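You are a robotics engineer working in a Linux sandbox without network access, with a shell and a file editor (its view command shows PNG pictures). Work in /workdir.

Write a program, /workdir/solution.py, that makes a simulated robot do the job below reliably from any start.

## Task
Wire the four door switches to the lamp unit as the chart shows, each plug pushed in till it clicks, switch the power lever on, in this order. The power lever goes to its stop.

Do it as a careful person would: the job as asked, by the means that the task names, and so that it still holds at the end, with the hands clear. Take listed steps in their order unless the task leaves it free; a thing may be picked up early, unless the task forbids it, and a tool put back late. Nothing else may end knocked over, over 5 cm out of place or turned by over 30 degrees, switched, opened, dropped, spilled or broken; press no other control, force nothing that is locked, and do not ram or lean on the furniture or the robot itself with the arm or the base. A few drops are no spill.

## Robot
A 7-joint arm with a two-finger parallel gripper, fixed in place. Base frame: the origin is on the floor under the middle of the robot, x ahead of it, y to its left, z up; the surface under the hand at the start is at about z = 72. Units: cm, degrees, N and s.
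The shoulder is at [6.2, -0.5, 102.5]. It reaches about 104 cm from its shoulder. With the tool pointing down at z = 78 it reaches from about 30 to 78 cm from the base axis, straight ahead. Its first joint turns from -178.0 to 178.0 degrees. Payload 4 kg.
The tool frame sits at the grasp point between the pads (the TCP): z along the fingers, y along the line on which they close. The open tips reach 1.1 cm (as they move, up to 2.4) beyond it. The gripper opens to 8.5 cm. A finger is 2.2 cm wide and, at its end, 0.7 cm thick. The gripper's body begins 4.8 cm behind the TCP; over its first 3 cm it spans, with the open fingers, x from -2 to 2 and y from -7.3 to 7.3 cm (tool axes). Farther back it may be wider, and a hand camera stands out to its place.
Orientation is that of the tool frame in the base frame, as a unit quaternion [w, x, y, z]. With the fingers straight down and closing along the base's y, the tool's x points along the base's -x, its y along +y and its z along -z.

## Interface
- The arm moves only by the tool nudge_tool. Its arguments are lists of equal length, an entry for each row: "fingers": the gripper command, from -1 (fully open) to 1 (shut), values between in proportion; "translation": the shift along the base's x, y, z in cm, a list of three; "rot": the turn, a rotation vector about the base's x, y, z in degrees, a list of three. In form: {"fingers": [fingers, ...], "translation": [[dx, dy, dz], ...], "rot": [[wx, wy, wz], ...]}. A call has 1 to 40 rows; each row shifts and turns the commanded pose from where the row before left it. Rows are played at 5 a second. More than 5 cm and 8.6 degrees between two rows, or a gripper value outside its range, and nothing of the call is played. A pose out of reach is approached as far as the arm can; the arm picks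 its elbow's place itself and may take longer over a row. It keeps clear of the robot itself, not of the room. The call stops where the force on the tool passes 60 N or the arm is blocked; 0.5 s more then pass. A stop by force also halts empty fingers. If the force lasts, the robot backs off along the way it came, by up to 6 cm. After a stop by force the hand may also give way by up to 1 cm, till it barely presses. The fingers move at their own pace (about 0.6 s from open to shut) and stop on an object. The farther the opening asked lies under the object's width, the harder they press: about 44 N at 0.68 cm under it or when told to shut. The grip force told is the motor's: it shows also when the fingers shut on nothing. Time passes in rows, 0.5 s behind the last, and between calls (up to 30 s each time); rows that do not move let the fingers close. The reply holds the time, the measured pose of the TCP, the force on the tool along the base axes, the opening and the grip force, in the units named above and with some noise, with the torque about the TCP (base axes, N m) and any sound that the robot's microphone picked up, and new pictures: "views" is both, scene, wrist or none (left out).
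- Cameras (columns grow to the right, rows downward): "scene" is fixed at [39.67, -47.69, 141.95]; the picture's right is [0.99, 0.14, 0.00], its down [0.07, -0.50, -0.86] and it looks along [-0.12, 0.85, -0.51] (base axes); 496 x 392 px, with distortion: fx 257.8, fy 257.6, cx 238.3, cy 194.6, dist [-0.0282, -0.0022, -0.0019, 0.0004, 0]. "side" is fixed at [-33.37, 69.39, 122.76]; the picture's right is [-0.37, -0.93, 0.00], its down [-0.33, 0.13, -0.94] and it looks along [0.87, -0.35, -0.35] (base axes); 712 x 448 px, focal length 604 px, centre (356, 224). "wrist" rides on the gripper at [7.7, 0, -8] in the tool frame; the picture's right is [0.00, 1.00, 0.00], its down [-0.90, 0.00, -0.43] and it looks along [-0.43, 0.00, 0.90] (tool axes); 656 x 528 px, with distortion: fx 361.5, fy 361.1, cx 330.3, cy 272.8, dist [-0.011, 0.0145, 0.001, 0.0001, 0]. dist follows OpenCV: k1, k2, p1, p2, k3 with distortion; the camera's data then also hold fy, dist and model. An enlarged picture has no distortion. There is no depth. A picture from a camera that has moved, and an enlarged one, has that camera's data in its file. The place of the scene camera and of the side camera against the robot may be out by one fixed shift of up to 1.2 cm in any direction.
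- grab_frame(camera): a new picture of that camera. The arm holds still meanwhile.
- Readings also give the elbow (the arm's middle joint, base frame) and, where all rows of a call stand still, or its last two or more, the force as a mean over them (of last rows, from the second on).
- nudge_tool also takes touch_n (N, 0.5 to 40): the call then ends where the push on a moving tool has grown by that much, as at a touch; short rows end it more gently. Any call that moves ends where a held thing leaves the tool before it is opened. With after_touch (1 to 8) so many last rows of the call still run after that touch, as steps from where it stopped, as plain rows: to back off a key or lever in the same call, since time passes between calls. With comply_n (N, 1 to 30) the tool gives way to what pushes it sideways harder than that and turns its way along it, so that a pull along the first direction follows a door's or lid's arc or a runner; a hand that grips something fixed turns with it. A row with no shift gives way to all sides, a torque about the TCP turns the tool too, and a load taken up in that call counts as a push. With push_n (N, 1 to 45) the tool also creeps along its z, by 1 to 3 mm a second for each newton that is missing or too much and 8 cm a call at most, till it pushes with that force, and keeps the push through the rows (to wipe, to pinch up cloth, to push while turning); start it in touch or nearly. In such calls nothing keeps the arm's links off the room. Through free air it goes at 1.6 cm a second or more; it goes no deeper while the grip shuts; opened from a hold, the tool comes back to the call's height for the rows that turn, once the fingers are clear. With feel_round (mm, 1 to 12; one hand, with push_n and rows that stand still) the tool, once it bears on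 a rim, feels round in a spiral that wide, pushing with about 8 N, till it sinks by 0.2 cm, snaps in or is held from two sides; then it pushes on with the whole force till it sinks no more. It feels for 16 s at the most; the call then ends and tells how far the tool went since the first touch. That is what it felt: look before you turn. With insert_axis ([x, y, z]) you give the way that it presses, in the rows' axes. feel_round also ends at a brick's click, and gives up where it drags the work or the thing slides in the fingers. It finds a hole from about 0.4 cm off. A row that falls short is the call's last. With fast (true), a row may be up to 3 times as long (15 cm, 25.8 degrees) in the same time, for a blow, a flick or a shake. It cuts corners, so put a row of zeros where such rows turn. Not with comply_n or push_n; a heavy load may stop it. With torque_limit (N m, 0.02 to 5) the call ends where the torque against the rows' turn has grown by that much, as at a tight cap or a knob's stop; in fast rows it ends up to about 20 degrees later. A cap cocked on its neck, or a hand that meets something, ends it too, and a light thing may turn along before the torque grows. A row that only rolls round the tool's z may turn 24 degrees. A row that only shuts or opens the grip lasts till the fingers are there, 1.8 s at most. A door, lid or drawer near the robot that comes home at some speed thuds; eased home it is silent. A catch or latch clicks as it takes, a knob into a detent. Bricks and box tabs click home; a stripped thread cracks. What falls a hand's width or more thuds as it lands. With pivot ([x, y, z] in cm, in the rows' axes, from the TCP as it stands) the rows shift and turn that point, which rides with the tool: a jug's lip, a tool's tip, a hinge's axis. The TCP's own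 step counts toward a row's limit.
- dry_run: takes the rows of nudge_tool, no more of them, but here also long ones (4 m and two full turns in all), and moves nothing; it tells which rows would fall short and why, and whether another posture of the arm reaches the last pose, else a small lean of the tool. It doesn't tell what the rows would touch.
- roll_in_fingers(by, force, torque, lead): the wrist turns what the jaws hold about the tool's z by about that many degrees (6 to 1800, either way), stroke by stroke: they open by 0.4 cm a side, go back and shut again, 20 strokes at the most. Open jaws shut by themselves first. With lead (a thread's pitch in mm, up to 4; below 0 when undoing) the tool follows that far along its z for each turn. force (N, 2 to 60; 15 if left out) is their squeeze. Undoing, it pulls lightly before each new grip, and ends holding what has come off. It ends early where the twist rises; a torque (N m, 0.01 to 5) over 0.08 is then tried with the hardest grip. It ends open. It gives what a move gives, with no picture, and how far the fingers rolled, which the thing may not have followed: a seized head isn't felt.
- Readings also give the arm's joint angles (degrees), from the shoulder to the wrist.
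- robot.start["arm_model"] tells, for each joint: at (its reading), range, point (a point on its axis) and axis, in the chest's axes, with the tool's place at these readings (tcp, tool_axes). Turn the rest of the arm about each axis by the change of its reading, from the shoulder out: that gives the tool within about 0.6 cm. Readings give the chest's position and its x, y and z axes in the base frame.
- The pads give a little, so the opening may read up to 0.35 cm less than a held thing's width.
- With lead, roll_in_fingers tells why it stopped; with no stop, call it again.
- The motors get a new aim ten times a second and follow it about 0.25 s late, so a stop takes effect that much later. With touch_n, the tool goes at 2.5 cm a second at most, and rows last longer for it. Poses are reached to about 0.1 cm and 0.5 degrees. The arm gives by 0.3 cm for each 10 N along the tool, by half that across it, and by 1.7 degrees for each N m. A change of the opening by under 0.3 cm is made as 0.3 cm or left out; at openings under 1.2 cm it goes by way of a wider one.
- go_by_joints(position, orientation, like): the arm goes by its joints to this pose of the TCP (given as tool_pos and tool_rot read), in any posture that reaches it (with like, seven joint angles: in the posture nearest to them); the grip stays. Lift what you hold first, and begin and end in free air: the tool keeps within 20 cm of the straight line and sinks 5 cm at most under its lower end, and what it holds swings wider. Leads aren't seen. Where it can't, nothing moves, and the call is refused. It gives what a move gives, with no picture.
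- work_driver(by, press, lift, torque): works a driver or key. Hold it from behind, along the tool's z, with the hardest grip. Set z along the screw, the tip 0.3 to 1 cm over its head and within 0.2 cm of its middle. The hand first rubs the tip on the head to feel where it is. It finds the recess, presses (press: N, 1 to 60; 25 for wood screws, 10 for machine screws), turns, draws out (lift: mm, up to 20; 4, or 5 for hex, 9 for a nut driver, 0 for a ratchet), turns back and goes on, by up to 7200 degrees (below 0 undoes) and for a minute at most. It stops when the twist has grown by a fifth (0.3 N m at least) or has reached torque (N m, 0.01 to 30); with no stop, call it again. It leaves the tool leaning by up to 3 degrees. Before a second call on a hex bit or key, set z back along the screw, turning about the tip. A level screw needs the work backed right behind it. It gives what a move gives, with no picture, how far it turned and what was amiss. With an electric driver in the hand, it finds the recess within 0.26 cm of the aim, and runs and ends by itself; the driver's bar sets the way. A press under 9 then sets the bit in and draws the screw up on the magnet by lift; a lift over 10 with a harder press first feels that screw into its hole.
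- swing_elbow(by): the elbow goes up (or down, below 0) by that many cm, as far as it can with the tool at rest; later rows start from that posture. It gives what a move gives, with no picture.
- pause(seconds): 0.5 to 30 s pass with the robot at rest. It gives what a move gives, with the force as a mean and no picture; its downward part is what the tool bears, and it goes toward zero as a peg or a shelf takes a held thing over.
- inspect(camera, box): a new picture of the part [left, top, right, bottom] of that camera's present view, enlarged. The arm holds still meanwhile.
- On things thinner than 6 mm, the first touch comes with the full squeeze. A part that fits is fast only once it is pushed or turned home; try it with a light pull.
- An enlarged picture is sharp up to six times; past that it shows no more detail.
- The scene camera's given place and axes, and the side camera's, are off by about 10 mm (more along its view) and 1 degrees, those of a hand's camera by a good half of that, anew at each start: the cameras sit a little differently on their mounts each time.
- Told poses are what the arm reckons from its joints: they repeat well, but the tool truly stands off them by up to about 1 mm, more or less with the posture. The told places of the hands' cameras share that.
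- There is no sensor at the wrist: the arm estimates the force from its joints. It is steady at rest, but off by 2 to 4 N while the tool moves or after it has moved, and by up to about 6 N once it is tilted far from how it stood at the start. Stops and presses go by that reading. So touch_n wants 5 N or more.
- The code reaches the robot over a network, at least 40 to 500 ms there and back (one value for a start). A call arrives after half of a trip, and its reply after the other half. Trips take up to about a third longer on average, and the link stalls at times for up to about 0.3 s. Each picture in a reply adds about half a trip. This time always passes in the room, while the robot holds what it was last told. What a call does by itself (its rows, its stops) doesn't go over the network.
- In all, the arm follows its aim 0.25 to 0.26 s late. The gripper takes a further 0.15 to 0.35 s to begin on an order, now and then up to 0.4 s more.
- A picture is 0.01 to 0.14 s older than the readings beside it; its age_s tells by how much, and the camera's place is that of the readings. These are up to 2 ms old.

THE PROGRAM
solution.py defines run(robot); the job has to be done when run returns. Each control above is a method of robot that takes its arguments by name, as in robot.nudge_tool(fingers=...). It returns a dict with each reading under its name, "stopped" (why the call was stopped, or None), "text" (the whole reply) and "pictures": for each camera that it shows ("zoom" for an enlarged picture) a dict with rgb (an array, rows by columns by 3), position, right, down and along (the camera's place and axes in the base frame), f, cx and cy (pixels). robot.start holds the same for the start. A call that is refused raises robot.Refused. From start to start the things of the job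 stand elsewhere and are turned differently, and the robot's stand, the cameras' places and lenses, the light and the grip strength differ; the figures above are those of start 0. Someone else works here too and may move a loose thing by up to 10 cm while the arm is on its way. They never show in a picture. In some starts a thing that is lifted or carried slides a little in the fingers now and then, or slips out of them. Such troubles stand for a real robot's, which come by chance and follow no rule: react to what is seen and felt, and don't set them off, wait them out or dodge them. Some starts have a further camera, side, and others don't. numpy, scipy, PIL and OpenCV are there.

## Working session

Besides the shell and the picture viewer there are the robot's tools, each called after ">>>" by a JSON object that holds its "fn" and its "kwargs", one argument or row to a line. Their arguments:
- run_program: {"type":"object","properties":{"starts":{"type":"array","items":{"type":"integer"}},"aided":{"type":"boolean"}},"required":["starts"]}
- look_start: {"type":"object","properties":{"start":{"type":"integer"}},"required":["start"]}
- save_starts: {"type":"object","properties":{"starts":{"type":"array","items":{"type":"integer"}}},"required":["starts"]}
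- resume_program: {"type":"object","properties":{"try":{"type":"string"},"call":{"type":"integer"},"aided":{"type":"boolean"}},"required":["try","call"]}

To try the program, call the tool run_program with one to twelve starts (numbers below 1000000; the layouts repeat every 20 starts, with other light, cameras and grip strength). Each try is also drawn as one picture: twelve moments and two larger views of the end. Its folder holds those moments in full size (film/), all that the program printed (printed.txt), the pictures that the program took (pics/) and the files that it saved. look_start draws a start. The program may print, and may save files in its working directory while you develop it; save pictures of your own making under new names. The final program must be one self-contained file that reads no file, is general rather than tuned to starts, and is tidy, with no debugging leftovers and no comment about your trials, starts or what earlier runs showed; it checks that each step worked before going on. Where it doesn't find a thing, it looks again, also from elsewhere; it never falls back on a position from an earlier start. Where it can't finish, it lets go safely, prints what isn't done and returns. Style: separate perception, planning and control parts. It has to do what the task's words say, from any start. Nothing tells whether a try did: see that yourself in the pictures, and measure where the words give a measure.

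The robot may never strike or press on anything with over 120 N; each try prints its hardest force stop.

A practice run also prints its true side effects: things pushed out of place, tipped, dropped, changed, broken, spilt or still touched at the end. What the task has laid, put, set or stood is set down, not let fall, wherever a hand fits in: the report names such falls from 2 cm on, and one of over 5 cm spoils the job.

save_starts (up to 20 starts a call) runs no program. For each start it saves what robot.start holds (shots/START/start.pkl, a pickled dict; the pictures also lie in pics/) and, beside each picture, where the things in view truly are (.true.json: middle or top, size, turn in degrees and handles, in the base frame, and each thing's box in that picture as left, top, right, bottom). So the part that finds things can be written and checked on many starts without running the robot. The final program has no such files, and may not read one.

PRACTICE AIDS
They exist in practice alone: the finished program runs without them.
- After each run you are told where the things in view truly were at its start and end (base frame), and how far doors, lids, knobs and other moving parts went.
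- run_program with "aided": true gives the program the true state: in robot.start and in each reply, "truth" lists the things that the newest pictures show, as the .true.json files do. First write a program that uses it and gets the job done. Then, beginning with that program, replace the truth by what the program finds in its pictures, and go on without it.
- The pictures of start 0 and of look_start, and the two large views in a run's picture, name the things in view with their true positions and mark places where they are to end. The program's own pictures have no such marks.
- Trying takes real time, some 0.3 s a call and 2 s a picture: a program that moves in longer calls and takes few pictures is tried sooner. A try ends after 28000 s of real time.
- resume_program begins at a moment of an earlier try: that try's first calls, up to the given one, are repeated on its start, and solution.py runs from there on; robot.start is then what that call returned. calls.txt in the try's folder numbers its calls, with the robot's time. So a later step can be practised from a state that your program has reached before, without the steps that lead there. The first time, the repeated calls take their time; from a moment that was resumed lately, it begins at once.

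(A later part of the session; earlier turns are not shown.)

```bash
cd /workdir; wc -l src/*.py; ls runs | tail -20; ls dev; cat src/p0_common.py src/p1_view.py
```

```text
  197 src/p0_common.py
  143 src/p1_view.py
  220 src/p2_station.py
  292 src/p3_leads.py
  428 src/p4_plan.py
  153 src/p5_arm.py
  353 src/p6_job.py
 1786 total
007_start24
007_start25
007_start26
007_start27
007_start28
007_start29
007_start30
007_start33
007_start39
008_start29
009_start26
010_start26
011_start26
012_start26
013_start26
014_start21
014_start26
015_start21
015_start40
016_start21
a.png
b.png
build.sh
debug.py
e1.py
e2.py
ed.py
g1.py
g2.py
geo.py
head.py
kin.py
lay.py
lib.py
m0.png
m1.png
m2.png
m3.png
m4.png
mont.py
pics.py
push.py
replay.py
show.py
sts.pkl
summ.py
t1.py
t2.py
t3.py
t4.py
t5.py
t6.py
t7.py
t8.py
t9.py
truth.py
var.json
x0.npy
"""Wire four door switches to a lamp unit as the chart shows, then switch the power on.

Lengths are in cm, angles in degrees, forces in N. The work is done in the bench frame: its
origin is on the table under the middle of the lamp unit's front, x to the right, y away from
the robot, z up. A yaw is counted from +y, anticlockwise.
"""
from dataclasses import dataclass, field, replace
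from functools import cached_property
from itertools import combinations, product

import cv2
import numpy as np
from scipy.ndimage import map_coordinates
from scipy.optimize import least_squares, linear_sum_assignment
from scipy.spatial.transform import Rotation as Rot

# ======================================================================================
# The parts' sizes, and geometry
# ======================================================================================

COLOURS = ("white", "red", "yellow", "green")
TABLE_Z = 72.0                              # rough height of the table in the base frame

BOX_SIZE = (16.8, 8.0, 7.2)                 # both boxes: width, depth, height
SOCKET_X = np.array([-6.0, -2.0, 2.0, 6.0])
SOCKET_Z = 4.2
LAMP_ROW = (6.5, 7.6)                       # y and z of the four lamps on the lamp unit
SWITCH_ROW = (4.2, 8.0)                     # y and z of the four switches on the door box
LEVER_PIVOT = np.array([0.0, 2.33, 7.4])
FITTINGS_TOP = 10.3                         # top of the lever and of the plungers

BODY = (1.6, 2.6, 1.3)                      # a plug's body: width, length, height
NOSE = (1.0, 1.2, 0.76)
BOOT_LENGTH = 1.1
NOSE_TIP = BODY[1] / 2 + NOSE[1]            # from the middle of the body
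BOOT_END = BODY[1] / 2 + BOOT_LENGTH
CORD_LENGTH = 36.0                          # between the boots
CORD_RADIUS = 0.22

CAMERA_PLACE = np.array([7.7, 0.0, -8.05])  # in the tool frame
CAMERA_AXIS = np.array([-0.429, 0.0, 0.9033])
SHOULDER = np.array([6.0, 0.0, 102.5])      # in the base frame
TOOL_LENGTH = 31.0                          # from the wrist's centre to the TCP

UP = np.array([0.0, 0.0, 1.0])
FLAT = np.array([1.0, 1.0, 0.0])
FINGERS_DOWN = Rot.from_euler("ZY", [90, 180], degrees=True)


class GiveUp(Exception):
    """The job cannot go on."""


def vec(x, y, z=0.0):
    return np.array([x, y, z], float)


def norm(v):
    return np.linalg.norm(v, axis=-1)


def wrap(angle):
    return (angle + 180.0) % 360.0 - 180.0


def ahead(yaw):
    a = np.radians(yaw)
    return np.stack([-np.sin(a), np.cos(a), 0.0 * a], -1)


def yaw_of(direction):
    direction = np.asarray(direction)
    return np.degrees(np.arctan2(-direction[..., 0], direction[..., 1]))


def ramp(value, zero, one):
    return np.clip((value - zero) / (one - zero), 0.0, 1.0)


def attitude(yaw=0.0, pitch=0.0, roll=0.0):
    """Turn about z, then lean about the thing's own y (roll) and x (pitch, nose up)."""
    return Rot.from_euler("ZYX", [yaw, roll, pitch], degrees=True)


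def corners(low, high):
    return np.array(list(product(*zip(low, high))), float)


@dataclass(frozen=True)
class Frame:
    """An upright frame, given in its parent."""
    origin: np.ndarray
    yaw: float

    @cached_property
    def rot(self):
        return attitude(self.yaw)

    def outer(self, points):
        return np.asarray(points) @ self.rot.as_matrix().T + self.origin

    def inner(self, points):
        return (np.asarray(points) - self.origin) @ self.rot.as_matrix()


@dataclass(frozen=True)
class Pose:
    """A pose of the tool. With all angles zero the fingers point down, the camera on the robot's side."""
    pos: np.ndarray
    yaw: float = 0.0
    pitch: float = 0.0
    roll: float = 0.0

    @cached_property
    def rot(self):
        return attitude(self.yaw, self.pitch, self.roll) * FINGERS_DOWN

    def outer(self, points):
        return np.asarray(points) @ self.rot.as_matrix().T + self.pos

    def inner(self, points):
        return (np.asarray(points) - self.pos) @ self.rot.as_matrix()

    def moved(self, shift):
        return replace(self, pos=self.pos + shift)

    def at_height(self, z):
        return replace(self, pos=vec(self.pos[0], self.pos[1], z))


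@dataclass(frozen=True)
class Plug:
    """A plug's pose: the middle of its body, and the way its nose points."""
    pos: np.ndarray
    yaw: float = 0.0
    pitch: float = 0.0
    roll: float = 0.0
    match: float = 0.0

    @cached_property
    def axes(self):
        return attitude(self.yaw, self.pitch, self.roll).as_matrix()

    def along(self, distance):
        return self.pos + np.multiply.outer(distance, self.axes[:, 1])

    @property
    def on_side(self):
        return abs(self.roll) > 45


def fingertip_reach(opening):
    """How far the fingertips stand beyond the TCP."""
    return 2.44 - 1.34 * (max(opening - 0.8, 0.0) / 7.7) ** 2


def finger_outline(opening):
    """One finger and its linkage as rows of (half-width in x, inner y, outer y, z), from the tip back."""
    y, tip = opening / 2, fingertip_reach(opening)
    return np.array([(1.1, y, y + 0.7, tip), (1.1, y, y + 1.4, tip - 1.8), (1.35, y, y + 1.6, tip - 3.7),
                     (1.95, y, y + 3.0, tip - 4.5), (1.95, y, y + 3.3, tip - 5.4),
                     (2.0, 0.0, 6.6 + opening / 12, -6.6), (2.0, 0.0, 6.6 + opening / 12, -7.8)])


@dataclass
class Station:
    """Where the fixed things stand. The boxes' frames are given in the bench frame."""
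    frame: Frame
    boxes: dict = field(default_factory=dict)
    edge: float = 0.0                       # y of the table's front edge
    mount: np.ndarray = field(default_factory=lambda: np.zeros(6))   # the hand camera's mounting error

    def socket(self, box, index):
        return self.boxes[box].outer(vec(SOCKET_X[index], 0.0, SOCKET_Z))

    def solids(self):
        """The boxes and their fittings as (low, high) corners."""
        width, depth, height = BOX_SIZE
        solids = []
        for name, box in self.boxes.items():
            half = 2.2 if name == "lamp" else 7.2
            for low, high in (((-width / 2, 0, 0), (width / 2, depth, height)),
                              ((-half, 1.4, height), (half, 4.4, FITTINGS_TOP))):
                points = box.outer(corners(low, high))
                solids.append((points.min(0), points.max(0)))
        return solids

    def row_span(self):
        """The x of the left and of the right end of the two boxes together."""
        xs = [box.origin[0] for box in self.boxes.values()]
        return min(xs) - BOX_SIZE[0] / 2, max(xs) + BOX_SIZE[0] / 2

    def in_front(self, point):
        left, right = self.row_span()
        return left < point[0] < right and point[1] < 0


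# ======================================================================================
# Perception: pictures
# ======================================================================================

def colour_maps(rgb):
    """How much each pixel looks like the table, like each lead, orange or black (0 to 1), and how light it is."""
    image = cv2.GaussianBlur(rgb.astype(np.float32) / 255.0, (0, 0), 0.7)
    hue, sat, val = cv2.split(cv2.cvtColor(image, cv2.COLOR_RGB2HSV))

    def hue_near(middle, half, soft):
        return ramp(np.abs(wrap(hue - middle)), half + soft, half)

    blue = (np.abs(hue - 202) < 14) & (sat > 0.33) & (val > 0.35)
    val = val / (np.median(val[blue]) if blue.mean() > 0.02 else 0.7)
    lit = ramp(val, 0.12, 0.22)
    return {
        "light": val,
        "table": hue_near(202, 14, 8) * ramp(sat, 0.24, 0.34) * ramp(val, 0.3, 0.45),
        "red": hue_near(356, 15, 6) * ramp(sat, 0.25, 0.45) * lit,
        "orange": hue_near(26, 9, 4) * ramp(sat, 0.45, 0.6) * lit,
        "yellow": hue_near(52, 15, 5) * ramp(sat, 0.33, 0.55) * lit,
        "green": hue_near(135, 28, 14) * ramp(sat, 0.25, 0.42) * lit,
        "white": ramp(sat, 0.36, 0.22) * ramp(val, 0.55, 0.8),
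        "black": ramp(val, 0.75, 0.55) * np.maximum(ramp(sat, 0.45, 0.3), ramp(val, 0.3, 0.2)),
    }


@dataclass(frozen=True)
class Shot:
    """A picture of the hand camera as it came, with the hand's place in the base frame."""
    picture: dict
    tool_pos: np.ndarray
    tool_rot: Rot
    opening: float


class View:
    """A shot with its camera placed in the bench frame."""

    def __init__(self, shot, station):
        self.shot, self.station = shot, station
        picture = shot.picture
        self.rgb = picture["rgb"]
        self.size = np.array(self.rgb.shape[1::-1])
        told = Rot.from_matrix(np.array([picture["right"], picture["down"], picture["along"]], float).T)
        self.pos = station.frame.inner(np.asarray(picture["position"]) + told.apply(station.mount[:3]))
        self.axes = (station.frame.rot.inv() * told * Rot.from_rotvec(station.mount[3:])).as_matrix()
        self.focal = np.array([picture["f"], picture.get("fy", picture["f"])], float)
        self.centre = np.array([picture["cx"], picture["cy"]], float)
        self.dist = np.array(picture.get("dist", np.zeros(5)), float)

    @cached_property
    def maps(self):
        return colour_maps(self.rgb)

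    @cached_property
    def grey(self):
        return cv2.cvtColor(self.rgb, cv2.COLOR_RGB2GRAY).astype(np.float32)

    def project(self, points):
        local = (np.asarray(points) - self.pos) @ self.axes
        depth = np.maximum(local[..., 2], 0.3)
        x, y = local[..., 0] / depth, local[..., 1] / depth
        k1, k2, p1, p2, _ = self.dist
        near = x * x + y * y < 2.5
        r2 = (x * x + y * y) * near
        gain = 1 + r2 * (k1 + r2 * k2)
        bent = np.stack([x * gain + near * (2 * p1 * x * y + p2 * (r2 + 2 * x * x)),
                         y * gain + near * (2 * p2 * x * y + p1 * (r2 + 2 * y * y))], -1)
        return bent * self.focal + self.centre

    def scale(self, point):
        """Pixels to a cm at that point."""
        return self.focal[0] / max((point - self.pos) @ self.axes[:, 2], 0.3)

    def sample(self, image, points):
        """The image's values at a grid of points in space; zero outside of the picture."""
        pixels = self.project(points).astype(np.float32)
        return cv2.remap(image, pixels[..., 0], pixels[..., 1], cv2.INTER_LINEAR)

    def paint(self, mask, points):
        hull = cv2.convexHull(np.clip(self.project(points), -2e4, 2e4).round().astype(np.int32))
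        cv2.fillConvexPoly(mask, hull, 1)

    @cached_property
    def fingers(self):
        """Mask of the pixels that the hand itself covers."""
        mask = np.zeros(self.rgb.shape[:2], np.uint8)
        outline = finger_outline(self.shot.opening)
        for side, pair in product((-1, 1), zip(outline[:-1], outline[1:])):
            local = np.concatenate([corners((-x, side * inner, z), (x, side * outer, z))
                                    for x, inner, outer, z in pair])
            self.paint(mask, self.station.frame.inner(self.shot.tool_pos + self.shot.tool_rot.apply(local)))
        return mask

    @cached_property
    def clear(self):
        """1 where neither the hand nor a box is in the picture, else 0."""
        mask = cv2.dilate(self.fingers, np.ones((21, 21), np.uint8))
        for low, high in self.station.solids():
            self.paint(mask, corners(low, high))
        return (1 - mask).astype(np.float32)


class Sheet:
    """A grid of points on a plane, to lay pictures out on."""

    def __init__(self, origin, across, upward, span_u, span_v, step):
        self.step = step
        self.low = np.array([span_u[0], span_v[0]], float)
        u, v = np.meshgrid(np.arange(*span_u, step), np.arange(*span_v, step))
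        self.points = origin + u[..., None] * across + v[..., None] * upward

    @classmethod
    def level(cls, span_x, span_y, z, step):
        return cls(vec(0, 0, z), vec(1, 0), vec(0, 1), span_x, span_y, step)

    @classmethod
    def front(cls, box, span_x, span_z, step):
        return cls(box.origin, box.rot.apply([1, 0, 0]), UP, span_x, span_z, step)

    def place(self, cells):
        """The plane's own coordinates of (column, row) pairs."""
        return self.low + np.asarray(cells) * self.step

    def read(self, image, places, outside=0.0):
        cells = (np.asarray(places)[..., :2] - self.low) / self.step
        return map_coordinates(image, [cells[..., 1], cells[..., 0]], order=1, cval=outside)

    def disc(self, diameter):
        size = int(diameter / self.step) // 2 * 2 + 1
        return cv2.getStructuringElement(cv2.MORPH_ELLIPSE, (size, size))

    def distances(self, mask):
        """From each cell to the nearest one of the mask."""
        return np.minimum(cv2.distanceTransform((~mask).astype(np.uint8), cv2.DIST_L2, 5), 999) * self.step

    def blobs(self, mask, smallest, largest):
        _, _, stats, middles = cv2.connectedComponentsWithStats(mask.astype(np.uint8))
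        areas = stats[1:, cv2.CC_STAT_AREA] * self.step ** 2
        return self.place(middles[1:][(areas >= smallest) & (areas <= largest)])
```

```bash
cd /workdir; cat src/p2_station.py
```

```text
# ======================================================================================
# Perception: the bench, the boxes and the chart
# ======================================================================================

def find_bench(shots):
    """A frame on the table's front edge, straight in front of the robot; None if no edge shows."""
    base = Station(Frame(vec(0, 0, TABLE_Z), 0.0))
    sheet = Sheet.level((-110, 110), (-110, 110), 0.0, 0.5)
    for shot in shots:
        view = View(shot, base)
        blue = (view.sample(view.maps["table"], sheet.points) > 0.5).astype(np.uint8)
        blue = cv2.morphologyEx(blue, cv2.MORPH_OPEN, sheet.disc(2.5))
        seen = cv2.erode((view.sample(view.grey, sheet.points) > 0).astype(np.uint8), sheet.disc(3.0))
        border = cv2.morphologyEx(blue, cv2.MORPH_GRADIENT, sheet.disc(1.0)) & blue & seen
        points = sheet.points[border > 0]
        if len(points) < 200:
            continue
        yaws = np.arange(-180.0, 180.0, 0.5)
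        depths = points @ ahead(yaws).T
        edges = np.percentile(depths, 0.5, axis=0)
        on_edge = (depths < edges + 0.8).sum(0) * (edges > 10)
        best = on_edge.argmax()
        if on_edge[best] > 30:
            return Frame(ahead(yaws[best]) * edges[best] + TABLE_Z * UP, yaws[best])
    return None


def row_of_four(places):
    """The middle and the yaw of four places that stand in a row as the sockets do, or None."""
    best, found = 0.9, None
    for first, last in combinations(sorted(places, key=lambda p: p[0]), 2):
        length = norm(last - first)
        if abs(length - np.ptp(SOCKET_X)) > 1.2 or abs(last[1] - first[1]) > 0.5 * length:
            continue
        wanted = np.linspace(first, last, 4)
        miss = norm(wanted[:, None] - places[None]).min(1).max()
        if miss < best:
            across = last - first
            best, found = miss, (wanted.mean(0), np.degrees(np.arctan2(across[1], across[0])))
    return found


def find_boxes(view):
    """Rough frames of the boxes in view: the lamp unit by its lamps, the door box by its switches."""
    boxes = {}
    for name, mark, (y, z), width, area in (("lamp", "orange", LAMP_ROW, 0.3, (0.25, 2.5)),
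                                            ("door", "black", SWITCH_ROW, 1.3, (6.0, 18.0))):
        sheet = Sheet.level((-60, 60), (-10, 60), z, 0.12)
        mask = (view.sample(view.maps[mark] * view.clear, sheet.points) > 0.5).astype(np.uint8)
        if name == "door":
            mask = cv2.morphologyEx(mask, cv2.MORPH_CLOSE, sheet.disc(0.4))
        row = row_of_four(sheet.blobs(cv2.morphologyEx(mask, cv2.MORPH_OPEN, sheet.disc(width)), *area))
        if row is not None:
            boxes[name] = Frame(vec(*row[0]) - y * ahead(row[1]), row[1])
    return boxes


def hole_contrast(sheet, light):
    """How much darker than its frame a socket's hole would be at each cell."""
    def mean(width, height):
        return cv2.blur(light, (int(width / sheet.step) | 1, int(height / sheet.step) | 1))

    return (mean(2.1, 1.9) * 3.99 - mean(1.4, 1.2) * 1.68) / 2.31 - mean(0.9, 0.7)


def hole_middle(sheet, light, rough):
    """The middle of the dark hole near that place on the sheet, or None."""
    for _ in range(3):
        offset = np.abs(sheet.place(np.stack(np.indices(light.shape)[::-1], -1)) - rough)
        core = (offset < (0.35, 0.28)).all(-1)
        window = (offset < (0.8, 0.68)).all(-1)
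        rim = (offset < (1.0, 0.9)).all(-1) & ~window
        if not core.any() or light[rim].min() <= 0:
            return None
        dark, bright = np.median(light[core]), np.median(light[rim])
        if bright < 1.2 * dark:
            return None
        weight = ramp(light, 0.35 * dark + 0.65 * bright, 0.65 * dark + 0.35 * bright) * window
        rows, columns = np.indices(light.shape)
        rough = sheet.place([np.average(columns, weights=weight), np.average(rows, weights=weight)])
    return rough if 0.6 < weight.sum() * sheet.step ** 2 < 1.6 else None


def find_sockets(view, box, slack):
    """Where the box's sockets show, on the front that its frame gives: {index: point}."""
    sheet = Sheet.front(box, (-9 - slack, 9 + slack), (SOCKET_Z - 2 - slack, SOCKET_Z + 2 + slack), 0.05)
    light = view.sample(view.grey * (1 - view.fingers), sheet.points)
    seen = cv2.erode((light > 0).astype(np.uint8), sheet.disc(2.4))
    contrast = hole_contrast(sheet, np.log(light + 10)) * seen
    eased = cv2.dilate(contrast, sheet.disc(0.5))
    steps = np.arange(-slack, slack, 0.1)
    shifts = np.stack(np.meshgrid(steps, steps), -1).reshape(-1, 1, 2)
    places = np.stack([SOCKET_X, np.full(4, SOCKET_Z)], -1) + shifts
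    best = places[(sheet.read(eased, places) + 0.1 * sheet.read(contrast, places)).sum(1).argmax()]
    holes = {index: hole_middle(sheet, light, place) for index, place in enumerate(best)}
    return {index: box.outer(vec(hole[0], 0, hole[1])) for index, hole in holes.items() if hole is not None}


def centred_on_lamp(station):
    """The same station with the bench frame moved to the lamp unit."""
    lamp = station.boxes["lamp"]
    boxes = {name: Frame(lamp.inner(box.origin), box.yaw - lamp.yaw) for name, box in station.boxes.items()}
    frame = Frame(station.frame.outer(lamp.origin), station.frame.yaw + lamp.yaw)
    return Station(frame, boxes, lamp.inner(vec(0, station.edge))[1], station.mount)


def adjust(station, sightings):
    """Fit the boxes' frames, the table's height and the camera's mount to sightings of the sockets."""
    def varied(change):
        boxes = {name: Frame(box.origin + vec(x, y, change[6]), box.yaw + yaw)
                 for (name, box), (x, y, yaw) in zip(station.boxes.items(), change[7:].reshape(-1, 3))}
        return replace(station, boxes=boxes, mount=station.mount + change[:6])

    def misses(change):
        trial, rows = varied(change), []
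        for shot, name, pixels in sightings:
            view = View(shot, trial)
            points = {index: trial.socket(name, index) for index in pixels}
            rows += [(view.project(points[i]) - pixels[i]) / view.scale(points[i]) for i in pixels]
        return np.concatenate(rows)

    def with_priors(change):
        mount = (station.mount + change[:6]) / [0.6, 0.6, 0.6, 0.012, 0.012, 0.012]
        return np.concatenate([misses(change), 0.02 * mount, 0.02 * change[6:7], 0.001 * change[7:]])

    change = np.zeros(7 + 3 * len(station.boxes))
    for softness in (0.3, 0.04):
        change = least_squares(with_priors, change, loss="cauchy", f_scale=softness, x_scale="jac").x
    return centred_on_lamp(varied(change)), np.percentile(np.abs(misses(change)), 80)


def calibrate(station, shots):
    """Refine the station from shots of the sockets, two frontal ones first; also tells the misfit in cm."""
    for batch, slack in ((shots[:2], 1.9), (shots, 1.0), (shots, 0.3)):
        sightings = []
        for view, name in product([View(shot, station) for shot in batch], station.boxes):
            holes = find_sockets(view, station.boxes[name], slack)
            if len(holes) >= (2 if slack < 1.5 else 4):
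                sightings.append((view.shot, name, {index: view.project(point) for index, point in holes.items()}))
        if not sightings:
            return station, np.inf
        station, misfit = adjust(station, sightings)
    enough = all(sum(name == box for _, name, _ in sightings) >= 3 for box in station.boxes)
    return station, misfit if enough else np.inf


def glyph(ink):
    """The writing in a patch (positive where inked), cut out and brought to a standard size."""
    ink = ramp(ink, *np.percentile(ink, (30, 97)) + (0, 1e-3)).astype(np.float32)
    _, labels, stats, _ = cv2.connectedComponentsWithStats((ink > 0.5).astype(np.uint8))
    tall = np.flatnonzero(stats[1:, cv2.CC_STAT_HEIGHT] > 0.3 * ink.shape[0]) + 1
    if not len(tall):
        return np.zeros(32 * 32)
    rows, columns = np.nonzero(np.isin(labels, tall))
    cut = cv2.resize(ink[rows.min():rows.max() + 1, columns.min():columns.max() + 1], (32, 32))
    cut = cv2.GaussianBlur(cut, (0, 0), 1.0).ravel()
    cut -= cut.mean()
    return cut / (norm(cut) + 1e-6)


def socket_labels(view, name):
    """The writing over each of a box's sockets."""
    labels = []
    for x in SOCKET_X:
        sheet = Sheet.front(view.station.boxes[name], (x - 1.6, x + 1.6), (5.35, 7.05), 0.04)
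        light = view.sample(view.grey, sheet.points)[::-1]
        labels.append(glyph(light if name == "lamp" else -light))
    return np.array(labels)


def chart_bar(mask, sheet):
    """The left and the right end of the longest level bar in a mask, or None."""
    mask = cv2.morphologyEx((mask > 0.5).astype(np.uint8), cv2.MORPH_OPEN, sheet.disc(0.6))
    count, labels = cv2.connectedComponents(mask)
    longest, ends = 10.0, None
    for label in range(1, count):
        places = sheet.place(np.argwhere(labels == label)[:, ::-1])
        if np.ptp(places[:, 0]) > longest:
            slope, height = np.polyfit(places[:, 0], places[:, 1], 1)
            if abs(slope) < 0.5 and np.std(places[:, 1] - slope * places[:, 0]) < 0.8:
                xs = np.array([places[:, 0].min(), places[:, 0].max()])
                longest, ends = np.ptp(xs), np.stack([xs, height + slope * xs], -1)
    return ends


def chart_rows(light, sheet, bars, colours, labels):
    """Read the cells at both ends of the bars, given the rows' colours from the top down."""
    on_chart = [(end, row) for row, colour in enumerate(colours) if colour in bars for end in (0, 1)]
    on_sheet = np.concatenate([bars[colour] for colour in colours if colour in bars])
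    to_sheet, _ = cv2.findHomography(np.float32(on_chart), np.float32(on_sheet))
    if to_sheet is None:
        return 0.0, None
    wiring, worst = {colour: {} for colour in colours}, 1.0
    for name, middle in (("door", -0.172), ("lamp", 1.172)):
        written = []
        for row in range(4):
            cell = np.stack(np.meshgrid(middle + np.linspace(-0.14, 0.14, 80), row + np.linspace(-0.34, 0.34, 44)), -1)
            written.append(glyph(-sheet.read(light, cv2.perspectiveTransform(cell, to_sheet))))
        likeness = np.array(written) @ labels[name].T
        _, sockets = linear_sum_assignment(-likeness)
        worst = min(worst, likeness[range(4), sockets].min())
        for colour, index in zip(colours, sockets):
            wiring[colour][name] = int(index)
    return worst, wiring


def read_chart(view, labels):
    """The wiring as {colour: {box: socket index}}, or None if the chart does not read clearly."""
    sheet = Sheet(vec(0, 27, 0), vec(1, 0), vec(0, 0.45, 0.89), (-55, 32), (0, 40), 0.08)
    bars = {colour: chart_bar(view.sample(view.maps[colour], sheet.points), sheet)
            for colour in COLOURS if colour != "white"}
    if any(bar is None for bar in bars.values()):
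        return None
    order = sorted(bars, key=lambda colour: -bars[colour][:, 1].mean())
    light = view.sample(view.grey, sheet.points)
    readings = [chart_rows(light, sheet, bars, order[:row] + ["white"] + order[row:], labels) for row in range(4)]
    likeness, wiring = max(readings, key=lambda reading: reading[0])
    return wiring if likeness > 0.6 else None
```

```bash
cd /workdir; cat src/p3_leads.py
```

```text
# ======================================================================================
# Perception: plugs, cords and clutter
# ======================================================================================

def plug_parts():
    """The convex parts of a plug in its own frame: body, nose, boot and a stub of cord."""
    def ring(radius, y):
        angles = np.radians(np.arange(0, 360, 45))
        return np.stack([radius * np.cos(angles), np.full(8, y), radius * np.sin(angles)], -1)

    def rounded(low, high, radius):
        return np.concatenate([corners(low + inset, high - inset) for inset in radius * (1 - np.eye(3))])

    body, nose = np.array(BODY) / 2, np.array(NOSE) / 2
    return [rounded(-body, body, 0.1),
            rounded(vec(-nose[0], body[1], -nose[2]), vec(nose[0], NOSE_TIP, nose[2]), 0.04),
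            np.concatenate([ring(0.40, -body[1]), ring(0.26, -BOOT_END)]),
            np.concatenate([ring(CORD_RADIUS, -BOOT_END), ring(CORD_RADIUS, -BOOT_END - 0.7)])]


PLUG_PARTS = plug_parts()
PLUG_POINTS = np.concatenate(PLUG_PARTS)
PART_ENDS = np.cumsum([len(points) for points in PLUG_PARTS])[:-1]


class Patch:
    """The part of a view around one plug, against which poses of the plug are tried."""

    def __init__(self, view, colour, middle, per_cm, visible=None):
        self.view, self.per_cm = view, per_cm
        self.zoom = per_cm / view.scale(middle)
        self.side = int(9 * per_cm)
        self.corner = view.project(middle) - self.side / 2 / self.zoom
        shift = np.float32([[self.zoom, 0, -self.zoom * self.corner[0]], [0, self.zoom, -self.zoom * self.corner[1]]])
        layers = view.clear if visible is None else visible, view.maps[colour], view.maps["black"], view.maps["table"]
        self.visible, self.tinted, self.black, self.table = (
            cv2.warpAffine(layer, shift, (self.side, self.side)) for layer in layers)
        self.gains = [(2 * share - 1) * self.visible for share in (self.tinted, self.black)]

    def drawn(self, plug):
        """A label picture of the plug: 1 body, 2 nose, 3 boot, 4 cord."""
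        pixels = (self.view.project(PLUG_POINTS @ plug.axes.T + plug.pos) - self.corner) * self.zoom
        parts = np.split(np.clip(pixels * 16, -1e5, 1e5).round().astype(np.int32), PART_ENDS)
        labels = np.zeros((self.side, self.side), np.uint8)
        nose_nearest = (self.view.pos - plug.pos) @ plug.axes[:, 1] > BODY[1] / 2
        boot_nearest = (self.view.pos - plug.pos) @ plug.axes[:, 1] < -BODY[1] / 2
        for part in (3, 2, 0, 1) if nose_nearest else (1, 0, 2, 3) if boot_nearest else (3, 2, 1, 0):
            cv2.fillConvexPoly(labels, cv2.convexHull(parts[part]), part + 1, cv2.LINE_8, 4)
        return labels

    def score(self, plug):
        labels = self.drawn(plug)
        black = (labels == 2) | (labels == 3)
        return (self.gains[0][(labels > 0) & ~black].sum() + 1.5 * self.gains[1][black].sum()) / self.per_cm ** 2

    def likeness(self, plug):
        """From 0 to 1: how well the body, the black ends and the surroundings agree with this pose."""
        labels = self.drawn(plug)
        around = cv2.dilate((labels > 0).astype(np.uint8), np.ones((int(1.6 * self.per_cm),) * 2, np.uint8))

        def share(image, mask):
            return (image * self.visible)[mask].sum() / max(mask.sum(), 1)

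        ends = share(self.black, (labels == 2) | (labels == 3))
        ground = share(self.table, (around > 0) & (labels == 0))
        return share(self.tinted, labels == 1) * ramp(ends, -0.1, 0.6) * ramp(ground, 0.0, 0.3)


def climb(score, start, steps, rounds):
    """Pattern search for the highest score, halving the steps that many times."""
    best, steps = np.array(start, float), np.array(steps, float)
    top = score(best)
    moves = [np.diag(steps)[i] for i in np.flatnonzero(steps)]
    moves += [a + sign * b for a, b in combinations(moves, 2) for sign in (1, -1)] if len(moves) <= 3 else []
    for shrink in 0.5 ** np.arange(rounds):
        for _ in range(12):
            before = top
            for move, sign in product(moves, (shrink, -shrink)):
                value = score(best + sign * move)
                if value > top:
                    best, top = best + sign * move, value
            if top == before:
                break
    return best, top


def fit_lying(patch, guess, rounds):
    """The best pose near the guess for a plug that lies on the table, and its score."""
    def plug(values):
        return replace(guess, pos=vec(values[0], values[1], guess.pos[2]), yaw=wrap(values[2]))

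    values, top = climb(lambda v: patch.score(plug(v)), [*guess.pos[:2], guess.yaw], [0.3, 0.3, 8], rounds)
    return plug(values), top


def lying(place, yaw):
    return Plug(vec(place[0], place[1], BODY[2] / 2), yaw)


def distinct(plugs):
    kept = []
    for plug in sorted(plugs, key=lambda p: -p.match):
        if all(norm(plug.pos - other.pos) > 1.3 for other in kept):
            kept.append(plug)
    return kept


def find_plugs(view, colour, sheet, free):
    """The plugs of that colour that lie on the sheet's free cells, best match first."""
    tinted = view.sample(view.maps[colour] * view.clear, sheet.points + 0.9 * UP) * free
    tinted *= sheet.points[..., 1] > view.station.edge - 0.5
    solid = cv2.morphologyEx((tinted > 0.5).astype(np.uint8), cv2.MORPH_CLOSE, sheet.disc(0.5))
    depth = cv2.distanceTransform(solid, cv2.DIST_L2, 5) * sheet.step
    wide = cv2.dilate((depth > 2.2).astype(np.uint8), sheet.disc(7.0))
    filled = cv2.GaussianBlur(solid.astype(np.float32), (0, 0), 0.6 / sheet.step) * (depth > 0.55) * (wide == 0)
    plugs = []
    for _ in range(14):
        if filled.max() < 0.6:
            break
        row, column = np.unravel_index(filled.argmax(), filled.shape)
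        cv2.circle(filled, (int(column), int(row)), int(1.3 / sheet.step), 0, -1)
        seed = sheet.place([column, row])
        patch = Patch(view, colour, lying(seed, 0).pos, 12)
        guesses = sorted((lying(seed, yaw) for yaw in range(0, 360, 20)), key=patch.score)[-3:]
        plug, _ = max((fit_lying(patch, guess, 2) for guess in guesses), key=lambda fit: fit[1])
        plugs.append(replace(plug, match=patch.likeness(plug)))
    return distinct([plug for plug in plugs if plug.match > (0.6 if colour == "white" else 0.42)])


def refine_plug(view, colour, rough):
    """A plug's exact pose on the table, from a close view."""
    patch = Patch(view, colour, rough.pos, 36)
    plug, _ = fit_lying(patch, lying(rough.pos, rough.yaw), 5)
    return replace(plug, match=patch.likeness(plug))


def cord_strength(view, colour, sheet):
    """From -1 (surely not) through 0 (unseen) to 1: whether that colour's cord lies on each cell."""
    points = sheet.points + 1.5 * CORD_RADIUS * UP
    tinted = view.sample(view.maps[colour], points)
    if colour == "white":
        light = view.sample(view.rgb[..., 0].astype(np.float32), points)
        ridge = light - cv2.morphologyEx(light, cv2.MORPH_OPEN, sheet.disc(0.9))
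        tinted = tinted * ramp(ridge / (light + 1), 0.1, 0.3)
    return (2 * ramp(tinted, 0.05, 0.5) - 1) * view.sample(view.clear, points)


def mosaic(views, sheet, layer):
    """One layer over the sheet, each cell taken from the view that shows it best."""
    result, best = np.zeros(sheet.points.shape[:2], np.float32), 0.0
    for view in views:
        quality = view.pos[2] / norm(sheet.points - view.pos) ** 2 * (view.sample(view.clear, sheet.points) > 0.99)
        result, best = np.where(quality > best, layer(view), result), np.maximum(quality, best)
    return result


def trace_cord(strength, sheet, start, yaw, step=0.5):
    """Follow a cord from a point along a yaw by beam search: its points, as far as it shows."""
    strength = cv2.GaussianBlur(cv2.dilate(strength, sheet.disc(0.45)), (0, 0), 0.2 / sheet.step)
    bends = np.linspace(-28, 28, 9)
    paths, yaws, scores = start[None, None] * FLAT, np.array([yaw], float), np.zeros(1)
    best, top = paths[0], 0.0
    for _ in range(int(CORD_LENGTH / step)):
        yaws = (yaws[:, None] + bends).ravel()
        tips = np.repeat(paths[:, -1], len(bends), 0) + step * ahead(yaws)
        gain = sheet.read(strength, tips, -1.0) - 0.1 - np.tile((bends / 25) ** 2, len(paths))
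        scores = np.repeat(scores, len(bends)) + gain
        order = np.argsort(-scores)
        _, first = np.unique(np.c_[tips[order, :2] / 0.3, yaws[order] / 10].round(), axis=0, return_index=True)
        keep = order[np.sort(first)[:300]]
        paths = np.concatenate([paths[keep // len(bends)], tips[keep, None]], 1)
        yaws, scores = yaws[keep], scores[keep]
        if scores[0] > top:
            best, top = paths[0], scores[0]
    return best


def locate_cord(view, colour, place, yaw):
    """The exact place and yaw of the piece of cord near that place, or None."""
    sheet = Sheet.level((place[0] - 4, place[0] + 4), (place[1] - 4, place[1] + 4), 0.0, 0.06)
    strength = cv2.GaussianBlur(cord_strength(view, colour, sheet), (0, 0), 0.15 / sheet.step)
    shifts, turns = (grid.ravel() for grid in np.meshgrid(np.arange(-1.6, 1.61, 0.05), np.arange(-36, 37, 3)))
    middles = place * FLAT + shifts[:, None] * ahead(yaw + 90)
    lines = middles[:, None] + np.linspace(-1.2, 1.2, 13)[:, None] * ahead(yaw + turns)[:, None]
    scores = sheet.read(strength, lines).mean(1)
    best = (scores - 0.1 * np.abs(shifts)).argmax()
    return (middles[best], yaw + turns[best]) if scores[best] > 0.2 else None


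def other_leads(view, colour):
    """How much each pixel looks like a piece of a lead of another colour."""
    maps = dict(view.maps, white=view.maps["white"] * ramp(view.maps["light"], 0.95, 1.1))
    own = cv2.dilate(maps[colour], np.ones((5, 5), np.uint8))
    return np.maximum.reduce([maps[other] for other in COLOURS if other != colour]) * (1 - own) * view.clear


def clutter_seen(view, sheet):
    """Per cell: 1 where something bulky stands, 0 where the table is free, NaN where the view does not tell."""
    known = view.sample(view.clear, sheet.points) > 0.99
    free = np.maximum.reduce([view.maps[name] for name in ("table", "red", "yellow", "green")])
    free = (view.sample(free, sheet.points) > 0.5) & known
    _, labels, stats, _ = cv2.connectedComponentsWithStats(free.astype(np.uint8), connectivity=4)
    free &= stats[labels, cv2.CC_STAT_AREA] * sheet.step ** 2 > 9
    bulky = cv2.morphologyEx((known & ~free).astype(np.uint8), cv2.MORPH_OPEN, sheet.disc(3.8)) > 0
    doubtful = cv2.morphologyEx((~free).astype(np.uint8), cv2.MORPH_OPEN, sheet.disc(3.8)) > 0
    on_table = sheet.points[..., 1] > view.station.edge + 0.5
    return np.where(bulky, 1.0, np.where(doubtful | ~known, np.nan, 0.0)) * on_table


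@dataclass
class Scene:
    """What the newest views show of the table."""
    sheet: Sheet
    clutter: np.ndarray
    views: list = field(default_factory=list)
    plugs: dict = field(default_factory=lambda: {colour: [] for colour in COLOURS})
    seen: np.ndarray = None

    @classmethod
    def empty(cls, station):
        left, right = station.row_span()
        sheet = Sheet.level((left - 26, right + 26), (station.edge - 4, 36), 0.0, 0.15)
        return cls(sheet, np.zeros(sheet.points.shape[:2], np.float32))

    def renewed(self):
        """A scene in which only the standing clutter is remembered."""
        return Scene(self.sheet, self.clutter)

    def add(self, view):
        self.views.append(view)
        found = clutter_seen(view, self.sheet)
        self.seen = found if self.seen is None else np.fmin(self.seen, found)
        self.clutter = np.where(np.isnan(self.seen), self.clutter, self.seen).astype(np.float32)
        free = cv2.dilate(self.clutter, self.sheet.disc(1.0)) < 0.5
        for colour in COLOURS:
            self.plugs[colour] = distinct(self.plugs[colour] + find_plugs(view, colour, self.sheet, free))

    def cord(self, colour):
        return mosaic(self.views, self.sheet, lambda view: cord_strength(view, colour, self.sheet))

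    def others(self, plug):
        return [other for plugs in self.plugs.values() for other in plugs if norm(other.pos - plug.pos) > 1.2]


def nose_sag(view, colour, plug):
    """How far a held plug's nose shows under where it should be; None if the plug does not show."""
    visible = 1.0 - cv2.dilate(view.fingers, np.ones((9, 9), np.uint8))
    patch = Patch(view, colour, plug.pos, 60, visible.astype(np.float32))
    sight = (plug.pos - view.pos) / norm(plug.pos - view.pos)
    across = np.cross(plug.axes[:, 0], sight)

    def slid(values):
        return replace(plug, pos=plug.pos + values[:2] @ [across, sight], pitch=plug.pitch + values[2])

    def score(values):
        return patch.score(slid(values)) - 0.1 * values[1] ** 2 - 2e-4 * values[2] ** 2

    seen = slid(climb(score, np.zeros(3), [0.3, 0.3, 6], 5)[0])
    if np.average(patch.tinted, weights=patch.visible * (patch.drawn(seen) == 1) + 1e-6) < 0.5:
        return None
    return (plug.along(NOSE_TIP) - seen.along(NOSE_TIP)) @ across / (across @ plug.axes[:, 2])


def between_fingers(view, colour, pose, opening):
    """Whether a piece of another lead lies where the fingers will come down and close."""
    x, y = np.meshgrid(np.arange(-1.3, 1.3, 0.1), np.arange(-opening / 2 - 0.6, opening / 2 + 0.6, 0.1))
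    points = pose.outer(np.stack([x, y, 0 * x + fingertip_reach(opening)], -1)) * FLAT + 0.3 * UP
    return view.sample(other_leads(view, colour), points).sum() * 0.01 > 0.12


def seated_depth(view, colour, socket, yaw):
    """How far the plug at a socket stands out from being home, and how well it shows there."""
    def plug(values):
        return Plug(socket - (BODY[1] / 2 + values[0]) * ahead(yaw) + values[1] * ahead(yaw - 90), yaw)

    patch = Patch(view, colour, plug([0, 0]).pos, 36, 1.0 - view.fingers.astype(np.float32))

    def shares(values):
        labels = patch.drawn(plug(values))
        return patch.tinted[labels == 1].mean(), patch.black[labels == 3].mean()

    values, _ = climb(lambda v: sum(shares(v)) - 9 * (v[0] < -0.25 or abs(v[1]) > 0.3), [0.2, 0.0], [0.3, 0.1], 4)
    return values[0], min(shares(values))


def lever_lean(view):
    """How far to the right of its pivot the lever's red handle shows, or None."""
    sheet = Sheet.level((-3.5, 3.5), (LEVER_PIVOT[1] - 2, LEVER_PIVOT[1] + 2), FITTINGS_TOP - 0.6, 0.08)
    red = view.sample(view.maps["red"], sheet.points)
    return np.average(sheet.points[..., 0], weights=red) if red.sum() * sheet.step ** 2 > 0.4 else None
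```

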